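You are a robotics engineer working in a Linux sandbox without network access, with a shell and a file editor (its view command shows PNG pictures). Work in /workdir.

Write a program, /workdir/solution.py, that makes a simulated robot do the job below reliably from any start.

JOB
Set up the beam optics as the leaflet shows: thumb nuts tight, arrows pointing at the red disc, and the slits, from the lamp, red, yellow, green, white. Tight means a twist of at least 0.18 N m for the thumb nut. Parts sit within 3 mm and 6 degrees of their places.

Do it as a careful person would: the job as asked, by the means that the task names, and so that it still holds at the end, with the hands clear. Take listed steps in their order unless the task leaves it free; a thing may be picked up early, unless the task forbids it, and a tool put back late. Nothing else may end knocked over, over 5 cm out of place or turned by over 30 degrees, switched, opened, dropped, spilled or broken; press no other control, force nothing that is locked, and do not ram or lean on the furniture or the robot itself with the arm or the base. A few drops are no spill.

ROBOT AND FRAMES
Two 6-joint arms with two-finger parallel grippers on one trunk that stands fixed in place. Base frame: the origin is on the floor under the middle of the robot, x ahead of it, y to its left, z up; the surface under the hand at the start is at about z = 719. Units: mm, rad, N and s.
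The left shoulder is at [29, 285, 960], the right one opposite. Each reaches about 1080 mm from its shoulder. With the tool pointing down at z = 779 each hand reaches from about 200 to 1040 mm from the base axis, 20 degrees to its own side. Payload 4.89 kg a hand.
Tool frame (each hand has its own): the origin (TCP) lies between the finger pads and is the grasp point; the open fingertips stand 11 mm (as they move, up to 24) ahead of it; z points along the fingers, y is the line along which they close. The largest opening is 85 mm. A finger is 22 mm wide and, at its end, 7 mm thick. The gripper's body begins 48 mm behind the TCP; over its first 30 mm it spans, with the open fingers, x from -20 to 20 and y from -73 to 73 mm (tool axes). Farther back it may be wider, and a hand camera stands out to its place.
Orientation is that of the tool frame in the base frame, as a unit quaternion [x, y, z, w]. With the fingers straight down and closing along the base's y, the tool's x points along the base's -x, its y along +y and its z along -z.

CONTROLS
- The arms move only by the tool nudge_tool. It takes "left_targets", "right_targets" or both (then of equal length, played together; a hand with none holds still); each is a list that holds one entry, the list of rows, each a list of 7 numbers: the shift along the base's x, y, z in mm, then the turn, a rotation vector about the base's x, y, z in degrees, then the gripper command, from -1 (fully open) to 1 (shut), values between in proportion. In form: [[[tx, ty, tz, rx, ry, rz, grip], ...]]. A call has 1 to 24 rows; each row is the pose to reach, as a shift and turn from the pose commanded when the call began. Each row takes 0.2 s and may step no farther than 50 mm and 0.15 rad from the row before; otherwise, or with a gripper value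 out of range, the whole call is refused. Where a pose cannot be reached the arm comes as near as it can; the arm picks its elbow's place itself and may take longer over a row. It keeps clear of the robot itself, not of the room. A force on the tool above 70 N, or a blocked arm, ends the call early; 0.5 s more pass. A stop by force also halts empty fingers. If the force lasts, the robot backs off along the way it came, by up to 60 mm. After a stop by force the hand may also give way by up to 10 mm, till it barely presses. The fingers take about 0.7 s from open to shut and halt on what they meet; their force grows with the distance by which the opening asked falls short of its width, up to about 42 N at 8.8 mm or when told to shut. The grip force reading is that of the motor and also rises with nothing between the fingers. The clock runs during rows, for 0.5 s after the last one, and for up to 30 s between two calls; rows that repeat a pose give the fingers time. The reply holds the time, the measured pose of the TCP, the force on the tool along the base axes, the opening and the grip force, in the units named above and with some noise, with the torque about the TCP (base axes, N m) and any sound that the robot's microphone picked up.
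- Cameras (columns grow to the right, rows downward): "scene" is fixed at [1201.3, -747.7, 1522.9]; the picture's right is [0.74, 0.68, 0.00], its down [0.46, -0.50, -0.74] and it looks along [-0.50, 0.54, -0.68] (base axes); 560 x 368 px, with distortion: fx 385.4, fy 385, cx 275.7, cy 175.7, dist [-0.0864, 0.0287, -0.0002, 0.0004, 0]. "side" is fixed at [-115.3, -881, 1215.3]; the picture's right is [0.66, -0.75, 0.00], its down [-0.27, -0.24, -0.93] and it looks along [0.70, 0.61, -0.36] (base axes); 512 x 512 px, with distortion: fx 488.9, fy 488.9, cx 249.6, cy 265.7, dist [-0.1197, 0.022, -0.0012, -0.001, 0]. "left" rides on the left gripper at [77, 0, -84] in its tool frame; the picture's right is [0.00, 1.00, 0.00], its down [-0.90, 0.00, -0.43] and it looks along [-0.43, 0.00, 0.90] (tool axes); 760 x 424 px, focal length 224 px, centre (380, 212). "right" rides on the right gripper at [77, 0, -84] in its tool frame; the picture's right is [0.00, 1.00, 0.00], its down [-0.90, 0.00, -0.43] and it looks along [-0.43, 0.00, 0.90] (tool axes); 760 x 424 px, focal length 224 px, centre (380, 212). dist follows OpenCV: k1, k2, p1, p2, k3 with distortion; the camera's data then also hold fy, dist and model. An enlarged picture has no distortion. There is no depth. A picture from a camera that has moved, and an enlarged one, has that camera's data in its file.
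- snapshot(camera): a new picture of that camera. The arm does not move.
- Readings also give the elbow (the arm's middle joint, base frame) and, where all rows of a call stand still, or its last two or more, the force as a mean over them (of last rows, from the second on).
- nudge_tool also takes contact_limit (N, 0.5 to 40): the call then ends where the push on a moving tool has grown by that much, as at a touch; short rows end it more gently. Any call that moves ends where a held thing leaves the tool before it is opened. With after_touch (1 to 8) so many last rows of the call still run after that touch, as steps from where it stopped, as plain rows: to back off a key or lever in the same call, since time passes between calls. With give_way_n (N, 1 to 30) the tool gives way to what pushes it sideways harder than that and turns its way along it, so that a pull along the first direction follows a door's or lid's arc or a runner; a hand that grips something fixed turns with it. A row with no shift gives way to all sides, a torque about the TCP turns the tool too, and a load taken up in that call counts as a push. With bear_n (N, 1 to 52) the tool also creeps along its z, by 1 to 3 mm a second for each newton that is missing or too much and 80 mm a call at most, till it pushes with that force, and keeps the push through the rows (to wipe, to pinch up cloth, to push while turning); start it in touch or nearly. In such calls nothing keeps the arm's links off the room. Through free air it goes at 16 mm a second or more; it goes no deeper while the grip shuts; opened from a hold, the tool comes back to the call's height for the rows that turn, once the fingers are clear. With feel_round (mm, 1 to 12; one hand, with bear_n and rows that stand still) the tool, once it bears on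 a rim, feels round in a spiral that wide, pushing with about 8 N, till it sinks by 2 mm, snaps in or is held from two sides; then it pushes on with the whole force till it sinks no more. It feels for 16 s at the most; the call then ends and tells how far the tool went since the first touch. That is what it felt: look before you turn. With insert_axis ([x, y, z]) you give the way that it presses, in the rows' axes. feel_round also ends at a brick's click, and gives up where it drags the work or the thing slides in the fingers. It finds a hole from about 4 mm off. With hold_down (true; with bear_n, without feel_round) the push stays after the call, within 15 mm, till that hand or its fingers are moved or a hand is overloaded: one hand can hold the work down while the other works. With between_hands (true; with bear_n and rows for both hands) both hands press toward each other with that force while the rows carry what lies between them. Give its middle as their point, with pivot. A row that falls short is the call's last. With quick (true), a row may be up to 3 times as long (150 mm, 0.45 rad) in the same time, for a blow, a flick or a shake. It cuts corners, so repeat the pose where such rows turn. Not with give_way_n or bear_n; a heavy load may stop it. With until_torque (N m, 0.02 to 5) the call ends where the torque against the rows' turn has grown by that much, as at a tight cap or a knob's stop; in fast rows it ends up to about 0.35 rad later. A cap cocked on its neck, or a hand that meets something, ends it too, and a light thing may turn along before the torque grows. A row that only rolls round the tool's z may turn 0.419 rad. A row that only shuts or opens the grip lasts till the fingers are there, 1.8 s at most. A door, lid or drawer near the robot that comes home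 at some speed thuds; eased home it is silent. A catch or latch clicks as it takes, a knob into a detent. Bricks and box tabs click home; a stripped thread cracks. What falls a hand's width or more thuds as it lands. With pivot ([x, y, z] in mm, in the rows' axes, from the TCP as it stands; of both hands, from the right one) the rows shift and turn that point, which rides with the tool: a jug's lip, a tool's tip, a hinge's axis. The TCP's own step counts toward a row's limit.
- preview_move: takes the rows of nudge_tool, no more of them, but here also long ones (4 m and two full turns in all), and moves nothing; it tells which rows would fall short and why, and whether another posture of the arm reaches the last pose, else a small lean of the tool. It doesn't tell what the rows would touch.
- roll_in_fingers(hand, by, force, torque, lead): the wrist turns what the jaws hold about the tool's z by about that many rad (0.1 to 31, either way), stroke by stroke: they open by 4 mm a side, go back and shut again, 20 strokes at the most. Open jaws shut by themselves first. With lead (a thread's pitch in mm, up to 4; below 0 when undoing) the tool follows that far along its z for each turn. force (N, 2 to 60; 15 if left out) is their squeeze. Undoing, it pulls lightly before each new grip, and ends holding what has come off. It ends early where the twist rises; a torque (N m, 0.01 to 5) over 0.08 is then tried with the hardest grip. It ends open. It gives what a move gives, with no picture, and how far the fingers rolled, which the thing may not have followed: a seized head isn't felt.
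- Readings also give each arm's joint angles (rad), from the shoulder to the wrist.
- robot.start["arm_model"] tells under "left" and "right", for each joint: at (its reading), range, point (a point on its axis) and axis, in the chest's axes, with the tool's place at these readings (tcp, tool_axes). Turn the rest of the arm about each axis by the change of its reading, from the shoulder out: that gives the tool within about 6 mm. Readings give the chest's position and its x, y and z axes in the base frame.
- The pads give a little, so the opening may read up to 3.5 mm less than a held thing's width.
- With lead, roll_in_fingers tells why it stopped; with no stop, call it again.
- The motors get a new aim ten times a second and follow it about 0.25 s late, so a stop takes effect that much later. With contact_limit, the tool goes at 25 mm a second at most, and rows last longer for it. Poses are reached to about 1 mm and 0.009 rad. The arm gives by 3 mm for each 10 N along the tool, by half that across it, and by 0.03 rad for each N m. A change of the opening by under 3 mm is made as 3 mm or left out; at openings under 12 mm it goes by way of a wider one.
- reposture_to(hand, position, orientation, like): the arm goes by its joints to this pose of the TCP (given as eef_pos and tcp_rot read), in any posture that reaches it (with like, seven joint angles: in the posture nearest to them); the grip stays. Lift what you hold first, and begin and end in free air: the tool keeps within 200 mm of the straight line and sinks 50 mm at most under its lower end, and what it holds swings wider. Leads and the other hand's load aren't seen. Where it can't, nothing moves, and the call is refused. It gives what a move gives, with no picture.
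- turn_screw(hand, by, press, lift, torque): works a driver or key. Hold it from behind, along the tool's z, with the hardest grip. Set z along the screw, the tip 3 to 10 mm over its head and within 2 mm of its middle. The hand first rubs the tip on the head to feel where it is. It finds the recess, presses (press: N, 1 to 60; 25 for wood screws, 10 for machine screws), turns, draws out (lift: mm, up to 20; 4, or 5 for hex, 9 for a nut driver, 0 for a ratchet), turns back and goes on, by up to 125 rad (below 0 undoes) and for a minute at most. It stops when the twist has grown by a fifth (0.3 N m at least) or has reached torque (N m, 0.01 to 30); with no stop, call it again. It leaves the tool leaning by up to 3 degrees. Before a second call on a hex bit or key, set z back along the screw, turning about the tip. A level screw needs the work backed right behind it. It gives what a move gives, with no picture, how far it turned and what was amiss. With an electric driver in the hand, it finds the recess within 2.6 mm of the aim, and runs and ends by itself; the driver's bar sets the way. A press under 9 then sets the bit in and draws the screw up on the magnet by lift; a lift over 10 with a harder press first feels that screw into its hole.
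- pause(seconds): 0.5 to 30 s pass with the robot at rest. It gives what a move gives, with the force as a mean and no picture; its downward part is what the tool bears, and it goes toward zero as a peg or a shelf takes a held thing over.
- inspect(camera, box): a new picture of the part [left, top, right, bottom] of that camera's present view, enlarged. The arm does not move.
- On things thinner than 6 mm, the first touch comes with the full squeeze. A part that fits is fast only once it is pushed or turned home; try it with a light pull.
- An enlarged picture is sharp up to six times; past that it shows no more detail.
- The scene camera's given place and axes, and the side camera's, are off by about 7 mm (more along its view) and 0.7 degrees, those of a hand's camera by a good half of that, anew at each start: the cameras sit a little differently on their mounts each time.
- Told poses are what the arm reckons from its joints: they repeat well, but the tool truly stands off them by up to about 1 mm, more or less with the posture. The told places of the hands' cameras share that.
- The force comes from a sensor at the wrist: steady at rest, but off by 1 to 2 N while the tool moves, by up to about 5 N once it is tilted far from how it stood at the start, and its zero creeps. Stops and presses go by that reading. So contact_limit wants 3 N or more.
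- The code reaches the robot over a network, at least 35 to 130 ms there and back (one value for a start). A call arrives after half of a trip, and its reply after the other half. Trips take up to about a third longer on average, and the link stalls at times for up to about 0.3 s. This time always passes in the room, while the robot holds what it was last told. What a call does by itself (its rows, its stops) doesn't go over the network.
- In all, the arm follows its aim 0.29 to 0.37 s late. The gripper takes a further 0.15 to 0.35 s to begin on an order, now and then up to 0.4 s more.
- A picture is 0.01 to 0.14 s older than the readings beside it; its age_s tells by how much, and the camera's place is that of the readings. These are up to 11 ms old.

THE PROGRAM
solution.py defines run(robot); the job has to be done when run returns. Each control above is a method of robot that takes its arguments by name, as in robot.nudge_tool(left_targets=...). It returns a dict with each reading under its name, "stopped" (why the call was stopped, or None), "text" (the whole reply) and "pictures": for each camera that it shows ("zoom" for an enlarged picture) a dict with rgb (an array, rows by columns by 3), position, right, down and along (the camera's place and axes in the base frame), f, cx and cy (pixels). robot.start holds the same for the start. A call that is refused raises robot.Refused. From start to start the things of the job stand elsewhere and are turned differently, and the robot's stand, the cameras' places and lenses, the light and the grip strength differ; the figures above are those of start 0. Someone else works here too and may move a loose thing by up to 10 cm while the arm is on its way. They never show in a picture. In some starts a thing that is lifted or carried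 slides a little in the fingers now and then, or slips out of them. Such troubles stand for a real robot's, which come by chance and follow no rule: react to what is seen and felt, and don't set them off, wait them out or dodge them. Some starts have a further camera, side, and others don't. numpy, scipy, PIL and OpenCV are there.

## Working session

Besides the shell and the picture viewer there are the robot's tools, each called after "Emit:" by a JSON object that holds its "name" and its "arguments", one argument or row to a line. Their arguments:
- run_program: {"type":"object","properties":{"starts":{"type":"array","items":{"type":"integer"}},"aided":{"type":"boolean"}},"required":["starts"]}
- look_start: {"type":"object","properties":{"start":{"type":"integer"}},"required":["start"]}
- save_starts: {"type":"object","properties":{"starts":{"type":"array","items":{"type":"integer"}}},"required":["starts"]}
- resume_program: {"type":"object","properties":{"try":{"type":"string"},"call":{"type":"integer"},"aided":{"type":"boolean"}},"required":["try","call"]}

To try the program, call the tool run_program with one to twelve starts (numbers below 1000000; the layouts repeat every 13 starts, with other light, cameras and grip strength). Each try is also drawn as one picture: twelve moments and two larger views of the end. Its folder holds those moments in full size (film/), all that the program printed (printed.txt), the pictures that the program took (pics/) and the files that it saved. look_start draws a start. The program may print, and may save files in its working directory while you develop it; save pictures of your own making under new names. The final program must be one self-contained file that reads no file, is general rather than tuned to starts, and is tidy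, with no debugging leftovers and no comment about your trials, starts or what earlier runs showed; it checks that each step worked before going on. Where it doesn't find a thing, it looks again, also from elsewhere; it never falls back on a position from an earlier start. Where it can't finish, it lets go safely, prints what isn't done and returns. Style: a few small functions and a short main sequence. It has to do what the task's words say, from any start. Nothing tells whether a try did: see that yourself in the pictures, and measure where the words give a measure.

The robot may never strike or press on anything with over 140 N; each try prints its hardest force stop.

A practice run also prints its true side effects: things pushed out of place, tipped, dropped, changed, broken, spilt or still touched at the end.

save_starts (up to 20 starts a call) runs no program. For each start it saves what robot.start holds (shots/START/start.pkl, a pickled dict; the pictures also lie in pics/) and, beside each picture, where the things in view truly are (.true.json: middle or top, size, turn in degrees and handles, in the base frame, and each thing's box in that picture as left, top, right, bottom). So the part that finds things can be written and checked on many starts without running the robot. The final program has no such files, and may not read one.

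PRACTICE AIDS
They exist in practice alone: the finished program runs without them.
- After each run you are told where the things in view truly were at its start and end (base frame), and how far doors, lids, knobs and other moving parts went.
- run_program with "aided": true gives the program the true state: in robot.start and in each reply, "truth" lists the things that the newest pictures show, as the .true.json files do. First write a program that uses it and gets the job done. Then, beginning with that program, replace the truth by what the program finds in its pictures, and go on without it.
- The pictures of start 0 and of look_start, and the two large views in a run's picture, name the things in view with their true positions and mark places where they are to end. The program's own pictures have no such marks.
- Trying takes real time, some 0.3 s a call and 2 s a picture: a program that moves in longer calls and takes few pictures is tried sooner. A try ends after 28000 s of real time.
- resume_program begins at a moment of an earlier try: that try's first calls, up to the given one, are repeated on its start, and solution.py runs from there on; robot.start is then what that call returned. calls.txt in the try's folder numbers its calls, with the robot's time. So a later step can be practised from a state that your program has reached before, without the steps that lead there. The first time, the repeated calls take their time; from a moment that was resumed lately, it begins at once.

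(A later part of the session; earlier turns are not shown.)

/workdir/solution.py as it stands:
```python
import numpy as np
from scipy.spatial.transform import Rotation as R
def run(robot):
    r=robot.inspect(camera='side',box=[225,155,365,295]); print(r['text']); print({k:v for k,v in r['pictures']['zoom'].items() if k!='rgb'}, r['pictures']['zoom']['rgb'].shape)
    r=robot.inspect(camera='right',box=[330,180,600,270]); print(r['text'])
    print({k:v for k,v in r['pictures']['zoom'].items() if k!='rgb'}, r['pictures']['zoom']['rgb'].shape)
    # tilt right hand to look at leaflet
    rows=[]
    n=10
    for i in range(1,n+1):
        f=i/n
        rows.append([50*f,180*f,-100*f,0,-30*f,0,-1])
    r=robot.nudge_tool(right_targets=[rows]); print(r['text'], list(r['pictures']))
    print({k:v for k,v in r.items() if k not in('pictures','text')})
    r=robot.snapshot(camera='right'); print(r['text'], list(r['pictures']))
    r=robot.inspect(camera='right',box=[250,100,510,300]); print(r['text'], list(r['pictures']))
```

View /workdir/runs/002_start0/pics/001_zoom.png

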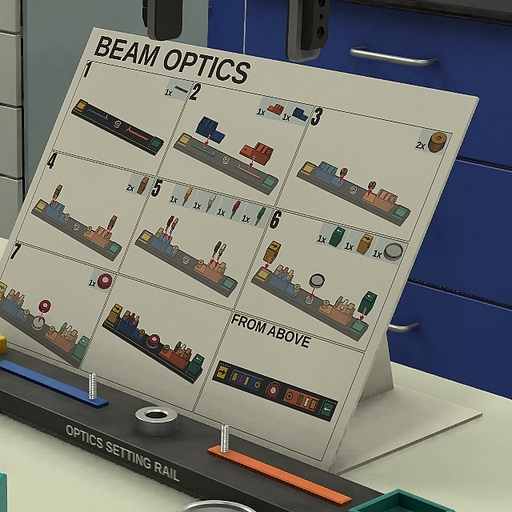

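View /workdir/runs/002_start0/pics/002_zoom.png

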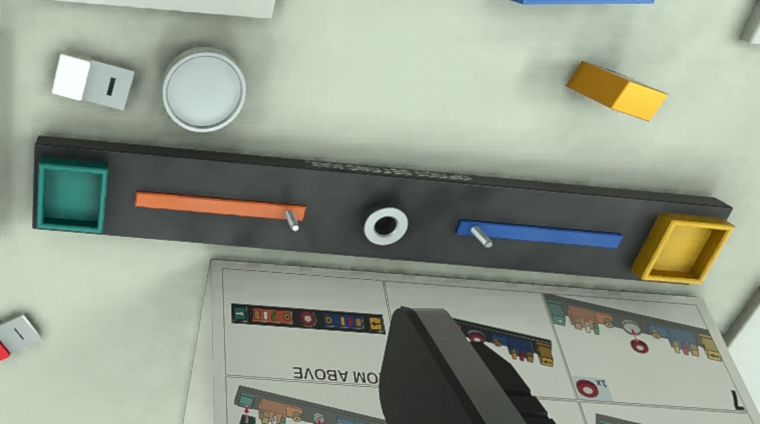

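View /workdir/runs/002_start0/pics/004_right.png

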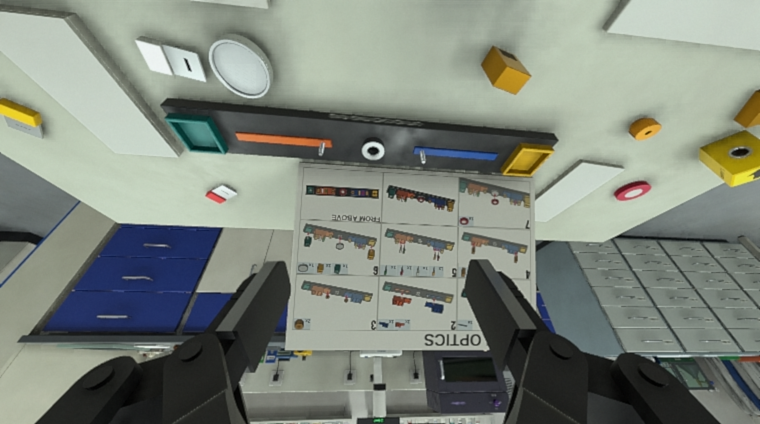

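View /workdir/runs/002_start0/pics/005_zoom.png

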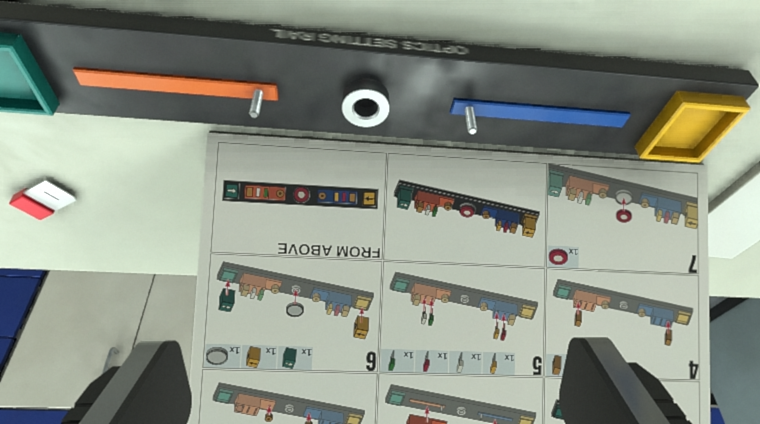

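View /workdir/runs/002_start0/film.png

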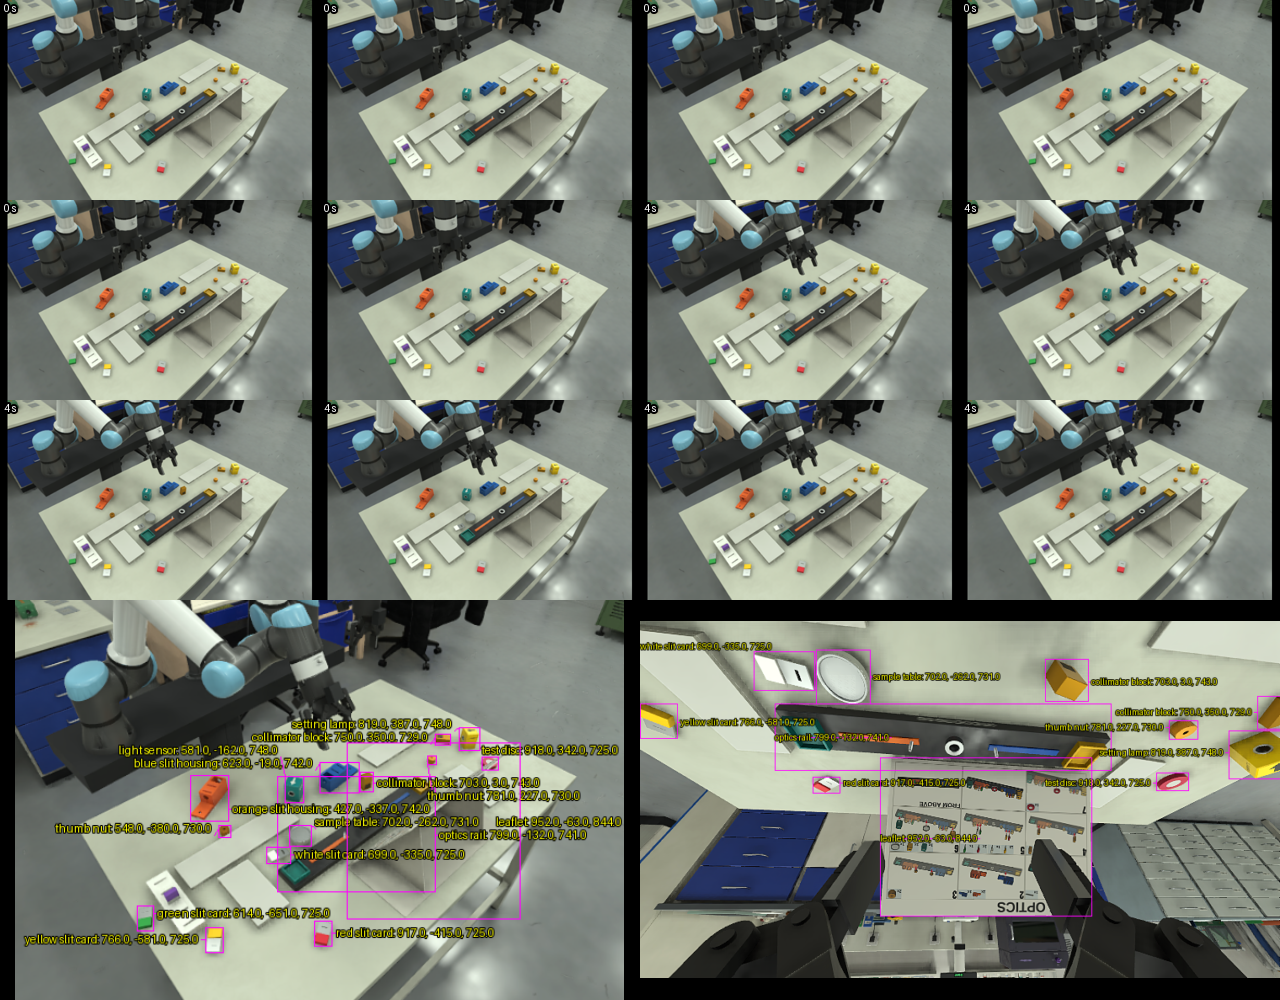

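```bash
mkdir -p /workdir/dev; cd /workdir; cat > dev/base.py <<'E'
import numpy as np, cv2, pickle, time
from scipy.spatial.transform import Rotation as Rot, Slerp
DOWN=np.array([[-1.,0,0],[0,1,0],[0,0,-1]])
CAMP=np.array([77.,0,-84]); CAMA=np.array([-0.4305,0,0.9026])
def Rz(a): return Rot.from_euler('z',a,degrees=True).as_matrix()
def Ry(a): return Rot.from_euler('y',a,degrees=True).as_matrix()
def Rx(a): return Rot.from_euler('x',a,degrees=True).as_matrix()
class Arm:
    def __init__(s,robot,name):
        s.r=robot; s.n=name; s.last=robot.start; s.sync(); s.g=1-2*min(85,robot.start[name+'_opening'])/85
    def meas(s):
        return np.array(s.last[s.n+'_eef_pos']), Rot.from_quat(s.last[s.n+'_tcp_rot']).as_matrix()
    def sync(s): s.p,s.R=s.meas()
    def move(s,p=None,R=None,g=None,step=40,astep=0.13,hold=0,**kw):
        p=s.p if p is None else np.array(p,float); R=s.R if R is None else R; g=s.g if g is None else g
        rv=Rot.from_matrix(R@s.R.T).as_rotvec(); d=p-s.p
        n=max(1,int(np.ceil(max(np.linalg.norm(d)/step,np.linalg.norm(rv)/astep))))
        fr=[(i+1)/n for i in range(n)]+[1]*hold
        f0=0
        while fr:
            ch,fr=fr[:24],fr[24:]
            rows=[[*map(float,d*(f-f0)),*map(float,np.degrees(rv)*(f-f0)),float(g)] for f in ch]
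            s.last=s.r.nudge_tool(**{s.n+'_targets':[rows]},**kw)
            f0=ch[-1]; s.g=g
            if s.last['stopped']:
                print('STOP',s.last['stopped']); s.sync(); return s.last
        s.p,s.R=p,R
        e=np.linalg.norm(s.meas()[0]-p)
        if e>3: print('short',e,p,s.last['text'])
        return s.last
    def look_at(s,t,dist,R):
        p=np.array(t)-R@CAMA*dist-R@CAMP
        up=max(p[2],s.p[2],1000)
        s.move([*s.p[:2],up]); s.move([*p[:2],up],R); s.move(p,R)
    def zoom(s,t,size):
        p,R=s.meas(); c=p+R@CAMP; d=R.T@(np.array(t)-c)
        z=d@CAMA; u=380+223.6*d[1]/z; v=212+223.6*(d@np.array([-0.9026,0,-0.4305]))/z
        h=223.6*size/z/2; w=h*760/424
        return s.r.inspect(camera=s.n,box=[max(0,int(u-w)),max(0,int(v-h)),min(760,int(u+w)),min(424,int(v+h))])['pictures']['zoom']
def save(name,pic): cv2.imwrite(name+'.png',pic['rgb'][:,:,::-1])
E
cat dev/base.py - > solution.py <<'E'
def run(robot):
    a=Arm(robot,'right'); l=Arm(robot,'left')
    T={t['name']:t for t in robot.start['truth']}
    l.move([500,400,1050])
    a.move([780,-55,880],Ry(-35)@DOWN)
    r=robot.snapshot(camera='right')
    c=np.array([952,-63,844.]); u=Rz(-96)@np.array([1,0,0]); n=Rz(-6)@np.array([1,0,0])
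    for i in range(3):
        for j in range(3):
            t=c+u*(j-1)*125+np.array([0,0,1])*(60-i*72)+n*(-20+(60-i*72)*0.55)
            pic=a.zoom(t,110)
            save(f'panel{i}{j}',{'rgb':pic['rgb'][::-1,::-1]})
    for nm in ['orange slit housing','light sensor','white slit card','sample table','green slit card','blue slit housing']:
        t=T[nm]['centre']
        for R in (Ry(25)@DOWN,Ry(-20)@DOWN):
            a.look_at(t,230,R); save(nm.replace(' ','_')+str(int(R[0,2]>0)),a.zoom(t,130 if 'hous' in nm else 90))
    a.move([600,-350,1050],DOWN)
    for i,t in enumerate(robot.start['truth']):
        if t['centre'][1]>0 and 'board' not in t['name']:
            for R in (Ry(25)@DOWN,Ry(-20)@DOWN):
                l.look_at(t['centre'],230,R); save(t['name'].replace(' ','_')+f'{i}_'+str(int(R[0,2]>0)),l.zoom(t['centre'],90))
E
```

```text
(no output)
```

Emit:
{"name": "run_program", "arguments": {
  "starts": [0],
  "aided": true
}}

```text
start 0: the program ran to its end; ended at 141 s after 101 calls; force stops 0; side effects: none; picture: runs/003_start0/film.png
truly, at the start (base frame, mm): optics rail middle [799.0, -132.0, 741.0], turned -96.0 degrees; blue slit housing middle [623.0, -19.0, 742.0], turned 90.0 degrees; collimator block middle [750.0, 350.0, 729.0], turned 22.0 degrees; orange slit housing middle [427.0, -337.0, 742.0], turned -68.0 degrees; collimator block middle [703.0, 3.0, 743.0], turned 162.0 degrees; green slit card middle [614.0, -651.0, 725.0], turned -33.0 degrees; red slit card middle [917.0, -415.0, 725.0], turned -61.0 degrees; white slit card middle [699.0, -335.0, 725.0], turned -106.0 degrees; yellow slit card middle [766.0, -581.0, 725.0], turned 135.0 degrees; setting lamp middle [819.0, 387.0,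 748.0], turned -131.0 degrees; light sensor middle [581.0, -162.0, 748.0], turned -63.0 degrees; sample table middle [702.0, -262.0, 731.0], turned -91.0 degrees; test disc middle [918.0, 342.0, 725.0], turned -37.0 degrees; thumb nut middle [781.0, 227.0, 730.0], turned -17.0 degrees; thumb nut middle [548.0, -380.0, 730.0], turned 21.0 degrees; parts board middle [651.0, 256.0, 725.0], turned -95.0 degrees
truly, at the end (base frame, mm): optics rail middle [799.0, -132.0, 741.0], turned -96.0 degrees; blue slit housing middle [623.0, -19.0, 742.0], turned 90.0 degrees; collimator block middle [750.0, 350.0, 729.0], turned 22.0 degrees; orange slit housing middle [427.0, -337.0, 742.0], turned -68.0 degrees; collimator block middle [703.0, 3.0, 743.0], turned 162.0 degrees; green slit card middle [614.0, -651.0, 725.0], turned -33.0 degrees; red slit card middle [917.0, -415.0, 725.0], turned -61.0 degrees; white slit card middle [699.0, -335.0, 725.0], turned -106.0 degrees; yellow slit card middle [766.0, -581.0, 725.0], turned 135.0 degrees; setting lamp middle [819.0, 387.0, 748.0], turned -131.0 degrees; light sensor middle [581.0, -162.0, 748.0], turned -63.0 degrees; sample table middle [702.0, -262.0, 731.0], turned -91.0 degrees; test disc middle [918.0, 342.0, 725.0], turned -37.0 degrees; thumb nut middle [781.0, 227.0, 730.0], turned -17.0 degrees; thumb nut middle [548.0, -380.0, 730.0], turned 21.0 degrees; parts board middle [651.0, 256.0, 725.0], turned -95.0 degrees
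35 [ 813.28240598  227.         1000.        ] clock: 136.5
left_eef_pos: [751.9, 239.0, 998.7]
left_tcp_rot: [-0.001, 0.997, -0.002, -0.083]
left_contact_force: [0.0, 0.5, -0.2]
left_moment: [-0.05, 0.02, 0.01]
left_opening: 85.1
left_grip_force: 0.1
left_joint angles: [0.063, 0.641, 0.0, 1.051, 1.527, 1.557, 0.065]
left_elbow: [312.9, 397.0, 1301.0]
right_eef_pos: [599.7, -350.0, 1081.2]
right_tcp_rot: [-0.001, 1.0, -0.001, 0.001]
right_contact_force: [0.0, -0.2, 0.4]
right_moment: [0.02, 0.0, 0.02]
right_opening: 85.1
right_grip_force: 0.0
right_joint angles: [-0.119, 0.094, 0.0, 1.63, 1.726, 1.573, -0.12]
right_elbow: [99.9, -418.0, 1383.1]
left joints allow a turn about the tool's z of: [2.967, -2.967]
chest position: [0.1, -0.0, 960.0]
chest axes: [[1.0, 0.0, 0.0], [0.0, 1.0, 0.0], [0.0, 0.0, 1.0]]
short 62.755859029611884 [ 718.03966128  227.         1000.        ] clock: 138.8
left_eef_pos: [656.4, 238.7, 998.6]
left_tcp_rot: [0.001, 0.952, -0.001, 0.307]
left_contact_force: [0.2, -1.3, -0.2]
left_moment: [0.15, 0.0, 0.09]
left_opening: 85.1
left_grip_force: 0.0
left_joint angles: [0.101, 0.19, 0.0, 2.04, 2.85, 1.627, 0.08]
left_elbow: [138.7, 405.0, 1376.9]
right_eef_pos: [599.6, -349.9, 1081.3]
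right_tcp_rot: [-0.001, 1.0, -0.001, 0.001]
right_contact_force: [-0.2, 0.1, 0.2]
right_moment: [-0.02, -0.03, 0.0]
right_opening: 85.1
right_grip_force: 0.0
right_joint angles: [-0.119, 0.094, 0.0, 1.63, 1.724, 1.573, -0.12]
right_elbow: [99.9, -418.0, 1383.1]
left joints allow a turn about the tool's z of: [3.142, -2.967]
chest position: [-0.0, -0.0, 960.0]
chest axes: [[1.0, 0.0001, 0.0001], [-0.0001, 1.0, 0.0], [-0.0001, 0.0, 1.0]]
short 63.02820537786711 [718.03966128 227.         838.61455509] clock: 140.6
left_eef_pos: [656.2, 239.1, 837.2]
left_tcp_rot: [0.001, 0.952, -0.001, 0.306]
left_contact_force: [0.2, -1.4, 0.2]
left_moment: [0.15, 0.02, 0.09]
left_opening: 85.1
left_grip_force: 0.1
left_joint angles: [0.099, 0.531, 0.0, 2.15, 3.299, 1.627, 0.08]
left_elbow: [273.1, 392.0, 1327.2]
right_eef_pos: [599.7, -350.0, 1081.2]
right_tcp_rot: [-0.001, 1.0, -0.001, 0.001]
right_contact_force: [0.1, 0.4, 0.1]
right_moment: [-0.06, 0.0, 0.02]
right_opening: 85.1
right_grip_force: 0.1
right_joint angles: [-0.119, 0.094, 0.0, 1.63, 1.726, 1.573, -0.12]
right_elbow: [99.9, -418.0, 1383.1]
left joints allow a turn about the tool's z of: [3.142, -2.967]
chest position: [0.2, -0.0, 960.0]
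chest axes: [[1.0, 0.0, -0.0001], [0.0, 1.0, 0.0], [0.0001, 0.0, 1.0]]
```

```bash
cd /workdir/runs/003_start0; grep -v -E "^(left|right|chest)" printed.txt | cut -c1-400; ls; head -24 printed.txt; cat > /workdir/dev/mont.py <<'E'
import sys,cv2,numpy as np
out=sys.argv[1]; cols=int(sys.argv[2]); sc=float(sys.argv[3]); fs=sys.argv[4:]
ims=[cv2.imread(f) for f in fs]
h=max(i.shape[0] for i in ims); w=max(i.shape[1] for i in ims)
rows=-(-len(ims)//cols)
M=np.zeros((rows*h,cols*w,3),np.uint8)
for k,(i,f) in enumerate(zip(ims,fs)):
    i=i.copy(); cv2.putText(i,'/'.join(f.split('/')[-3:])[-40:],(5,18),0,0.55,(255,0,255),2)
    M[k//cols*h:k//cols*h+i.shape[0],k%cols*w:k%cols*w+i.shape[1]]=i
cv2.imwrite(out,cv2.resize(M,None,fx=sc,fy=sc,interpolation=cv2.INTER_AREA))
E
python3 /workdir/dev/mont.py /tmp/m1.png 3 0.85 panel*.png
```

```text
short 31.29282625528971 [ 364.03966128 -337.          850.61455509] clock: 18.2
short 31.307174362298788 [ 364.03966128 -337.         1000.        ] clock: 19.9
short 30.91664018484005 [ 613.28240598 -162.         1000.        ] clock: 22.3
short 30.78051742316599 [ 613.28240598 -162.          869.32177089] clock: 23.9
short 31.702221782702036 [ 613.28240598 -162.         1000.        ] clock: 25.7
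short 31.30328049556786 [ 518.03966128 -162.         1000.        ] clock: 28.1
short 31.585628112628005 [ 518.03966128 -162.          856.61455509] clock: 29.6
short 31.60305842857496 [ 518.03966128 -162.         1000.        ] clock: 31.4
short 31.503693680780493 [ 731.28240598 -335.         1000.        ] clock: 33.6
short 31.279400376708992 [ 731.28240598 -335.          846.32177089] clock: 35.2
short 31.106899503631766 [ 731.28240598 -335.         1000.        ] clock: 37.0
short 31.000575938288144 [ 636.03966128 -335.         1000.        ] clock: 39.2
short 31.498330341257002 [ 636.03966128 -335.          833.61455509] clock: 41.0
short 31.404895120482117 [ 636.03966128 -335.         1000.        ] clock: 43.0
short 31.000004992732396 [ 734.28240598 -262.         1000.        ] clock: 45.2
short 31.68098142468666 [ 734.28240598 -262.          852.32177089] clock: 46.8
short 31.012717396559445 [ 734.28240598 -262.         1000.        ] clock: 48.6
short 31.30047132668686 [ 639.03966128 -262.         1000.        ] clock: 50.8
short 31.686008390771807 [ 639.03966128 -262.          839.61455509] clock: 52.6
short 31.500309605982434 [ 639.03966128 -262.         1000.        ] clock: 54.8
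short 31.107069182731394 [ 646.28240598 -651.         1000.        ] clock: 57.8
short 31.079407913990426 [ 646.28240598 -651.          846.32177089] clock: 59.4
short 31.60074035123277 [ 646.28240598 -651.         1000.        ] clock: 61.1
short 31.401743666120755 [ 551.03966128 -651.         1000.        ] clock: 63.3
short 31.18691307808608 [ 551.03966128 -651.          833.61455509] clock: 65.1
short 31.60056500294835 [ 551.03966128 -651.         1000.        ] clock: 67.0
short 30.702544427715573 [ 655.28240598  -19.         1000.        ] clock: 71.4
short 31.0800127139806 [655.28240598 -19.         863.32177089] clock: 73.0
short 31.110396827202816 [ 655.28240598  -19.         1000.        ] clock: 74.7
short 31.70005742520507 [ 560.03966128  -19.         1000.        ] clock: 77.0
short 31.18893091870174 [560.03966128 -19.         850.61455509] clock: 78.6
short 31.20576869747007 [ 600. -350. 1050.] clock: 81.6
short 16.76684679450909 [ 735.28240598    3.         1000.        ] clock: 97.3
short 17.72709374272978 [735.28240598   3.         864.32177089] clock: 98.9
short 17.423885417848634 [ 735.28240598    3.         1000.        ] clock: 100.8
short 17.718728437898562 [ 640.03966128    3.         1000.        ] clock: 103.0
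short 17.654075319094893 [640.03966128   3.         851.61455509] clock: 104.7
short 17.867555531991954 [ 640.03966128    3.         1000.        ] clock: 106.4
short 13.412262668701326 [ 851.28240598  387.         1000.        ] clock: 109.6
short 13.152031985572535 [851.28240598 387.         869.32177089] clock: 111.2
short 12.328320921017811 [ 851.28240598  387.         1000.        ] clock: 112.9
short 13.500536851709507 [ 756.03966128  387.         1000.        ] clock: 115.4
short 13.304918782856204 [756.03966128 387.         856.61455509] clock: 117.0
short 13.077184951718827 [ 756.03966128  387.         1000.        ] clock: 118.8
short 62.44760430206339 [ 950.28240598  342.         1000.        ] clock: 121.5
short 62.756785761644835 [950.28240598 342.         846.32177089] clock: 123.1
short 62.0481051949266 [ 950.28240598  342.         1000.        ] clock: 124.9
short 62.866349047360146 [ 855.03966128  342.         1000.        ] clock: 127.2
short 62.193407594068525 [855.03966128 342.         833.61455509] clock: 129.0
short 62.51721345384053 [ 855.03966128  342.         1000.        ] clock: 130.9
short 62.4132460545603 [ 813.28240598  227.         1000.        ] clock: 133.1
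short 62.22570110672299 [813.28240598 227.         851.32177089] clock: 134.7
short 62.557891302885935 [ 813.28240598  227.         1000.        ] clock: 136.5
short 62.755859029611884 [ 718.03966128  227.         1000.        ] clock: 138.8
short 63.02820537786711 [718.03966128 227.         838.61455509] clock: 140.6
blue_slit_housing0.png
blue_slit_housing1.png
calls.txt
collimator_block2_0.png
collimator_block2_1.png
collimator_block4_0.png
collimator_block4_1.png
film
film.png
green_slit_card0.png
green_slit_card1.png
light_sensor0.png
light_sensor1.png
orange_slit_housing0.png
orange_slit_housing1.png
panel00.png
panel01.png
panel02.png
panel10.png
panel11.png
panel12.png
panel20.png
panel21.png
panel22.png
pics
printed.txt
sample_table0.png
sample_table1.png
setting_lamp9_0.png
setting_lamp9_1.png
solution.py
test_disc12_0.png
test_disc12_1.png
thumb_nut13_0.png
thumb_nut13_1.png
white_slit_card0.png
white_slit_card1.png
short 31.29282625528971 [ 364.03966128 -337.          850.61455509] clock: 18.2
left_eef_pos: [500.2, 399.9, 1050.2]
left_tcp_rot: [0.0, 1.0, 0.0, 0.0]
left_contact_force: [-0.1, 0.0, 0.2]
left_moment: [0.01, -0.02, 0.01]
left_opening: 85.1
left_grip_force: 0.2
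left_joint angles: [-0.264, -0.147, 0.0, 1.946, 1.799, 1.571, -0.264]
left_elbow: [2.0, 396.9, 1380.0]
right_eef_pos: [364.5, -337.5, 881.9]
right_tcp_rot: [0.001, 0.985, 0.001, 0.174]
right_contact_force: [0.7, 0.3, 0.0]
right_moment: [-0.06, 0.09, -0.05]
right_opening: 85.1
right_grip_force: 0.0
right_joint angles: [-0.248, -0.461, 0.0, 2.773, 2.653, 1.484, -0.232]
right_elbow: [-121.0, -366.9, 1341.0]
right hand out of reach, approached as far as the arm can: row 4 (row 4: the arm would meet the robot's body; short by 31.0 mm and 0.0 rad)
right joints allow a turn about the tool's z of: [3.142, -2.793]
chest position: [0.1, -0.0, 960.0]
chest axes: [[1.0, 0.0, 0.0], [0.0, 1.0, 0.0], [0.0, 0.0, 1.0]]
short 31.307174362298788 [ 364.03966128 -337.         1000.        ] clock: 19.9
left_eef_pos: [500.3, 399.8, 1050.1]
left_tcp_rot: [0.0, 1.0, 0.0, 0.0]
```

View /tmp/m1.png

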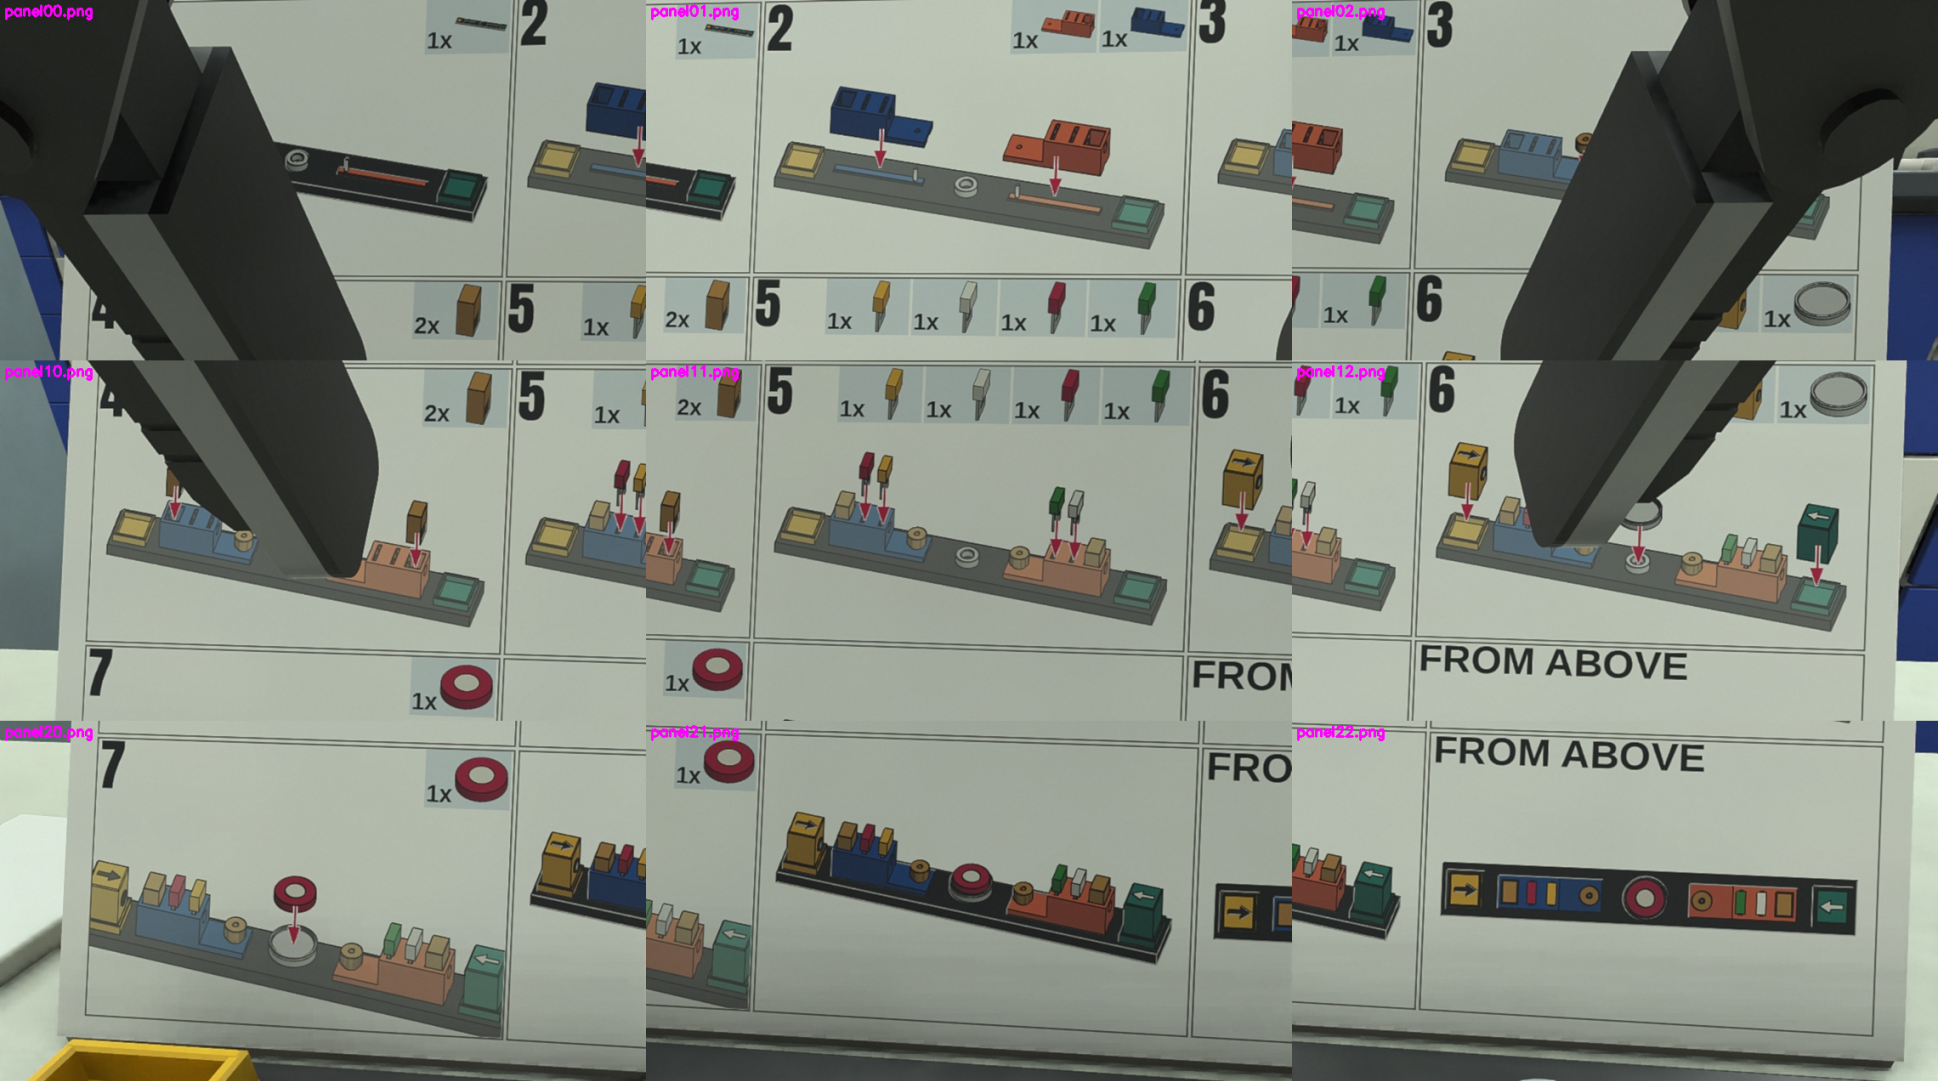

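```bash
cd /workdir/runs/003_start0; python3 /workdir/dev/mont.py /tmp/m1.png 3 0.85 blue*.png orange*.png light*.png white*.png sample*.png green*.png;  python3 /workdir/dev/mont.py /tmp/m2.png 3 0.85 coll*.png setting*.png test*.png thumb*.png; grep "out of reach" printed.txt
```

```text
right hand out of reach, approached as far as the arm can: row 4 (row 4: the arm would meet the robot's body; short by 31.0 mm and 0.0 rad)
left hand out of reach, approached as far as the arm can: row 9 (row 9: joint 3 at its end (1 is at the shoulder); short by 18.0 mm and 0.035 rad)
left hand out of reach, approached as far as the arm can: row 11 (row 11: joint 3 at its end (1 is at the shoulder); short by 19.0 mm and 0.035 rad)
left hand out of reach, approached as far as the arm can: row 6 (row 6: joint 3 at its end (1 is at the shoulder); short by 21.0 mm and 0.087 rad)
```

View /tmp/m1.png

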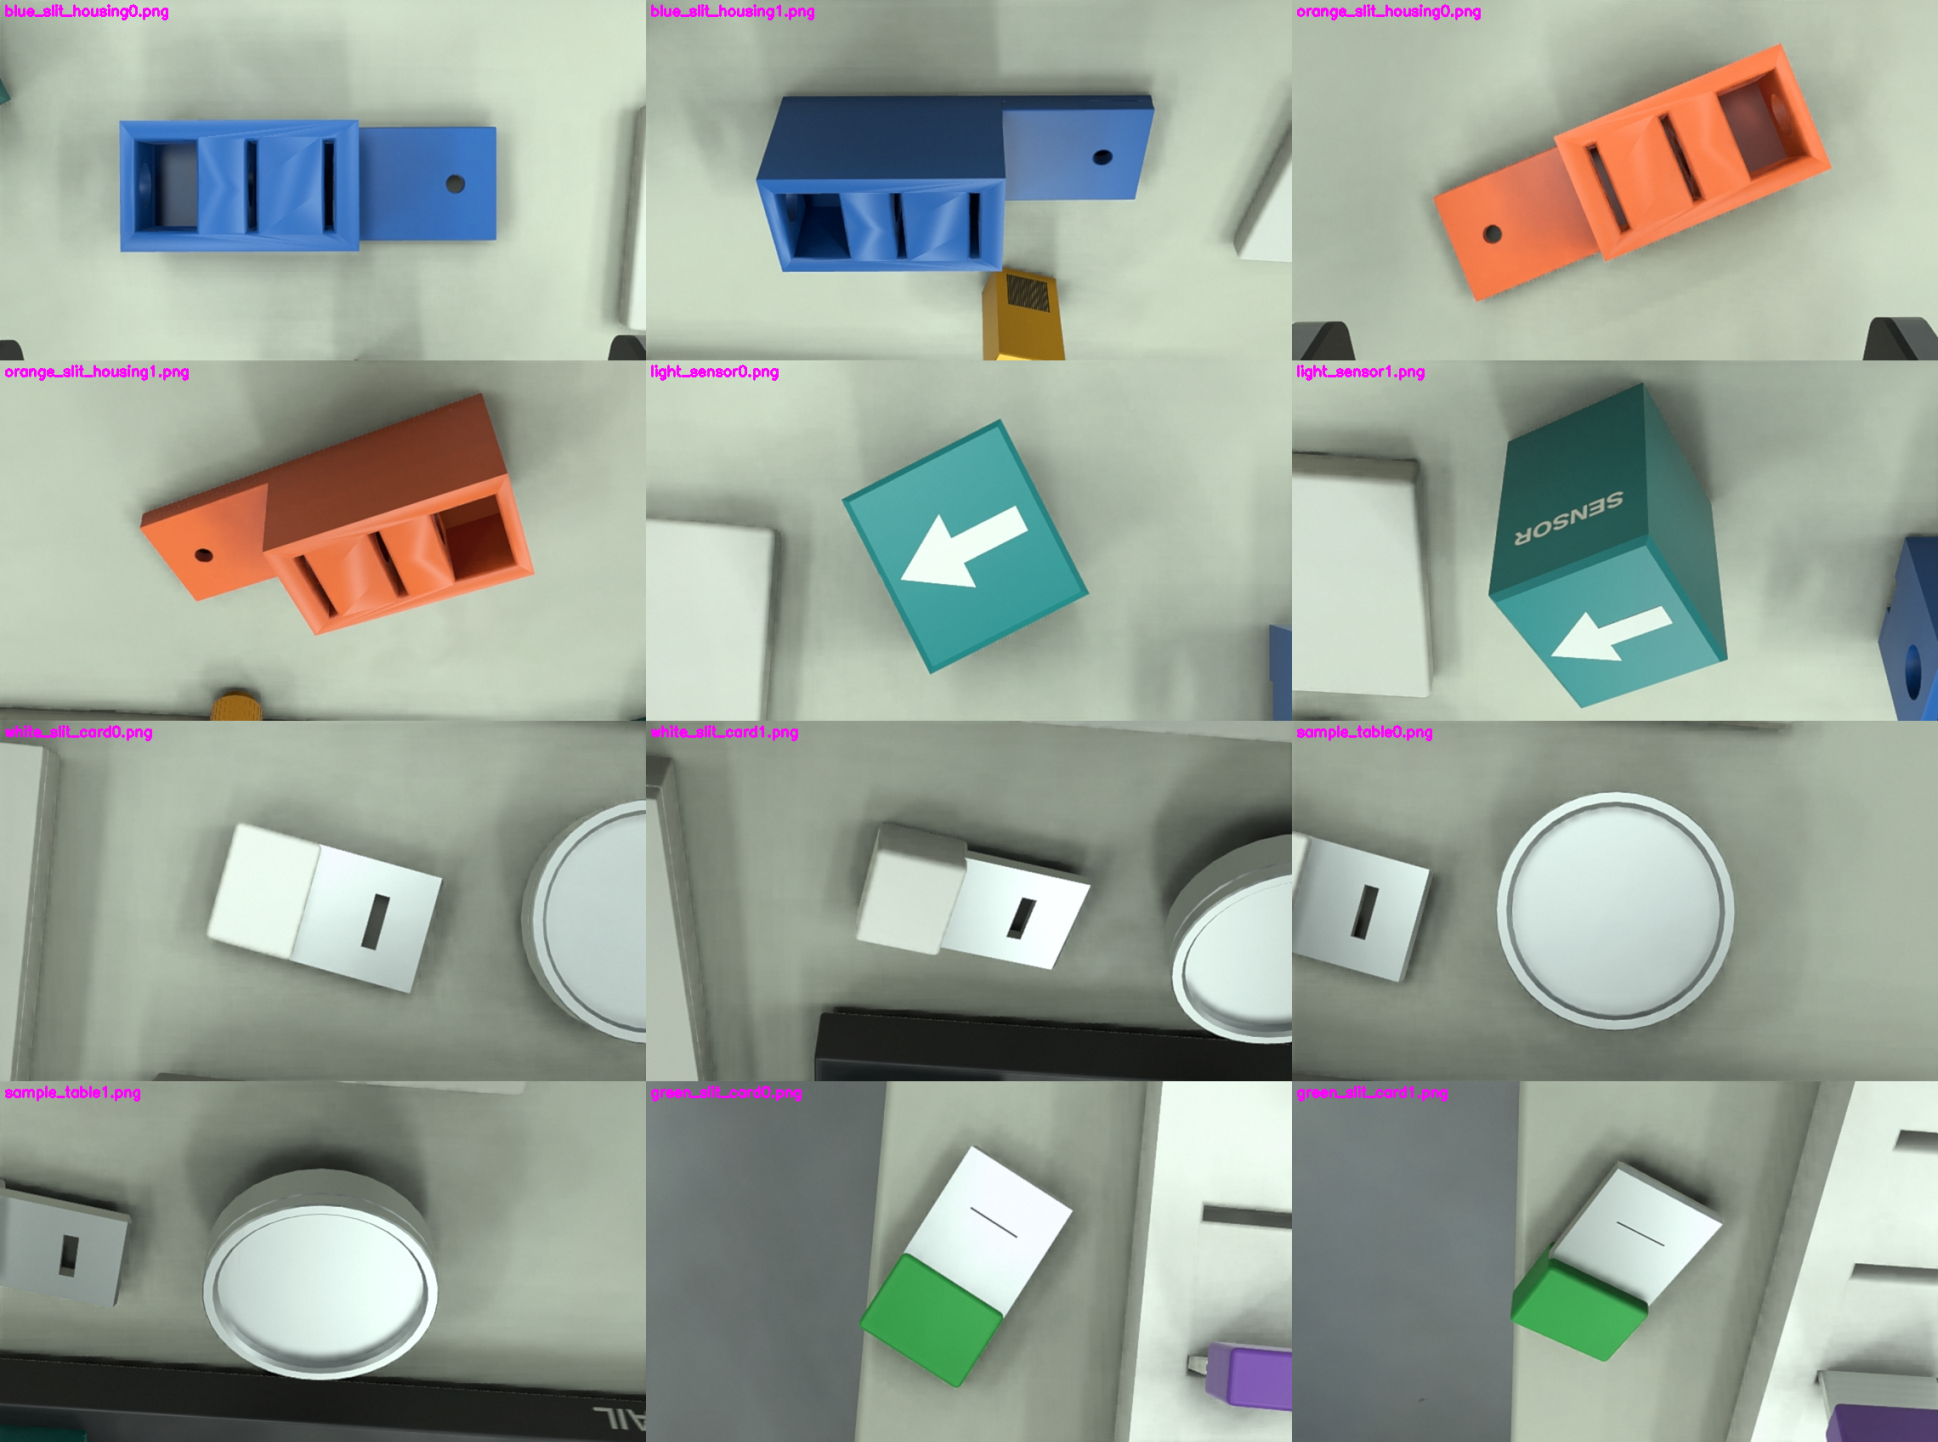

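View /tmp/m2.png

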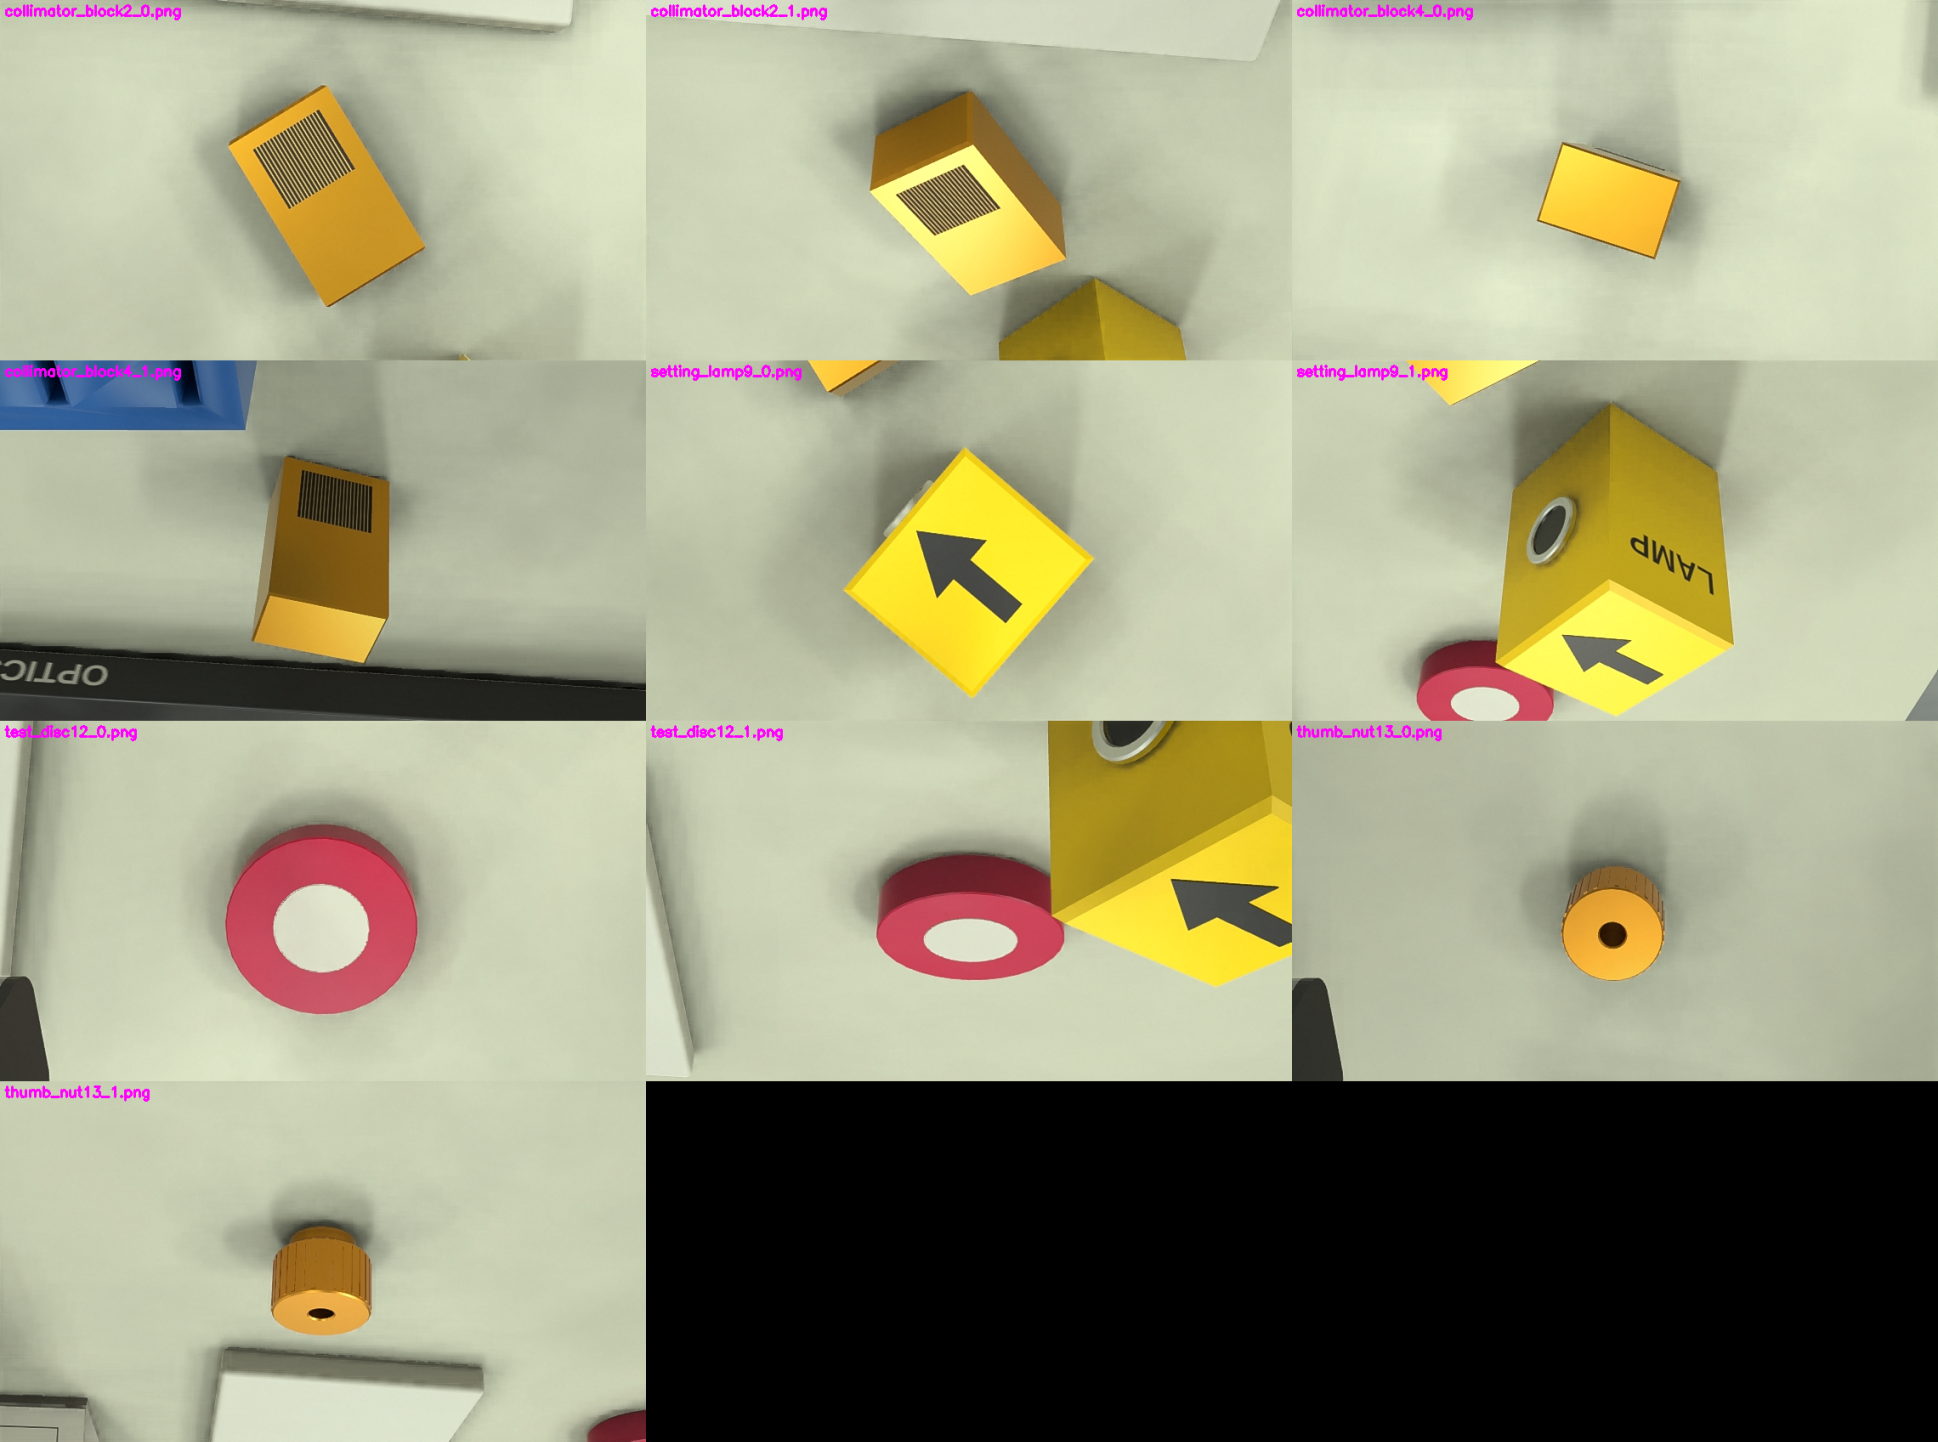

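Emit:
{"name": "save_starts", "arguments": {
  "starts": [13,14,15,16,17,18,19,20,21,22,23,24,25,26,27,28,29,30,31,32]
}}

```text
shots/13: start.pkl, pics/000_scene.true.json, pics/000_right.true.json, pics/000_left.true.json, pics/000_side.true.json
shots/14: start.pkl, pics/000_scene.true.json, pics/000_right.true.json, pics/000_left.true.json, pics/000_side.true.json
shots/15: start.pkl, pics/000_scene.true.json, pics/000_right.true.json, pics/000_left.true.json, pics/000_side.true.json
shots/16: start.pkl, pics/000_scene.true.json, pics/000_right.true.json, pics/000_left.true.json, pics/000_side.true.json
shots/17: start.pkl, pics/000_scene.true.json, pics/000_right.true.json, pics/000_left.true.json, pics/000_side.true.json
shots/18: start.pkl, pics/000_scene.true.json, pics/000_right.true.json, pics/000_left.true.json, pics/000_side.true.json
shots/19: start.pkl, pics/000_scene.true.json, pics/000_right.true.json, pics/000_left.true.json, pics/000_side.true.json
shots/20: start.pkl, pics/000_scene.true.json, pics/000_right.true.json, pics/000_left.true.json, pics/000_side.true.json
shots/21: start.pkl, pics/000_scene.true.json, pics/000_right.true.json, pics/000_left.true.json, pics/000_side.true.json
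shots/22: start.pkl, pics/000_scene.true.json, pics/000_right.true.json, pics/000_left.true.json, pics/000_side.true.json
shots/23: start.pkl, pics/000_scene.true.json, pics/000_right.true.json, pics/000_left.true.json, pics/000_side.true.json
shots/24: start.pkl, pics/000_scene.true.json, pics/000_right.true.json, pics/000_left.true.json, pics/000_side.true.json
shots/25: start.pkl, pics/000_scene.true.json, pics/000_right.true.json, pics/000_left.true.json, pics/000_side.true.json
shots/26: start.pkl, pics/000_scene.true.json, pics/000_right.true.json, pics/000_left.true.json, pics/000_side.true.json
shots/27: start.pkl, pics/000_scene.true.json, pics/000_right.true.json, pics/000_left.true.json, pics/000_side.true.json
shots/28: start.pkl, pics/000_scene.true.json, pics/000_right.true.json, pics/000_left.true.json, pics/000_side.true.json
shots/29: start.pkl, pics/000_scene.true.json, pics/000_right.true.json, pics/000_left.true.json, pics/000_side.true.json
shots/30: start.pkl, pics/000_scene.true.json, pics/000_right.true.json, pics/000_left.true.json, pics/000_side.true.json
shots/31: start.pkl, pics/000_scene.true.json, pics/000_right.true.json, pics/000_left.true.json, pics/000_side.true.json
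shots/32: start.pkl, pics/000_scene.true.json, pics/000_right.true.json, pics/000_left.true.json, pics/000_side.true.json
```

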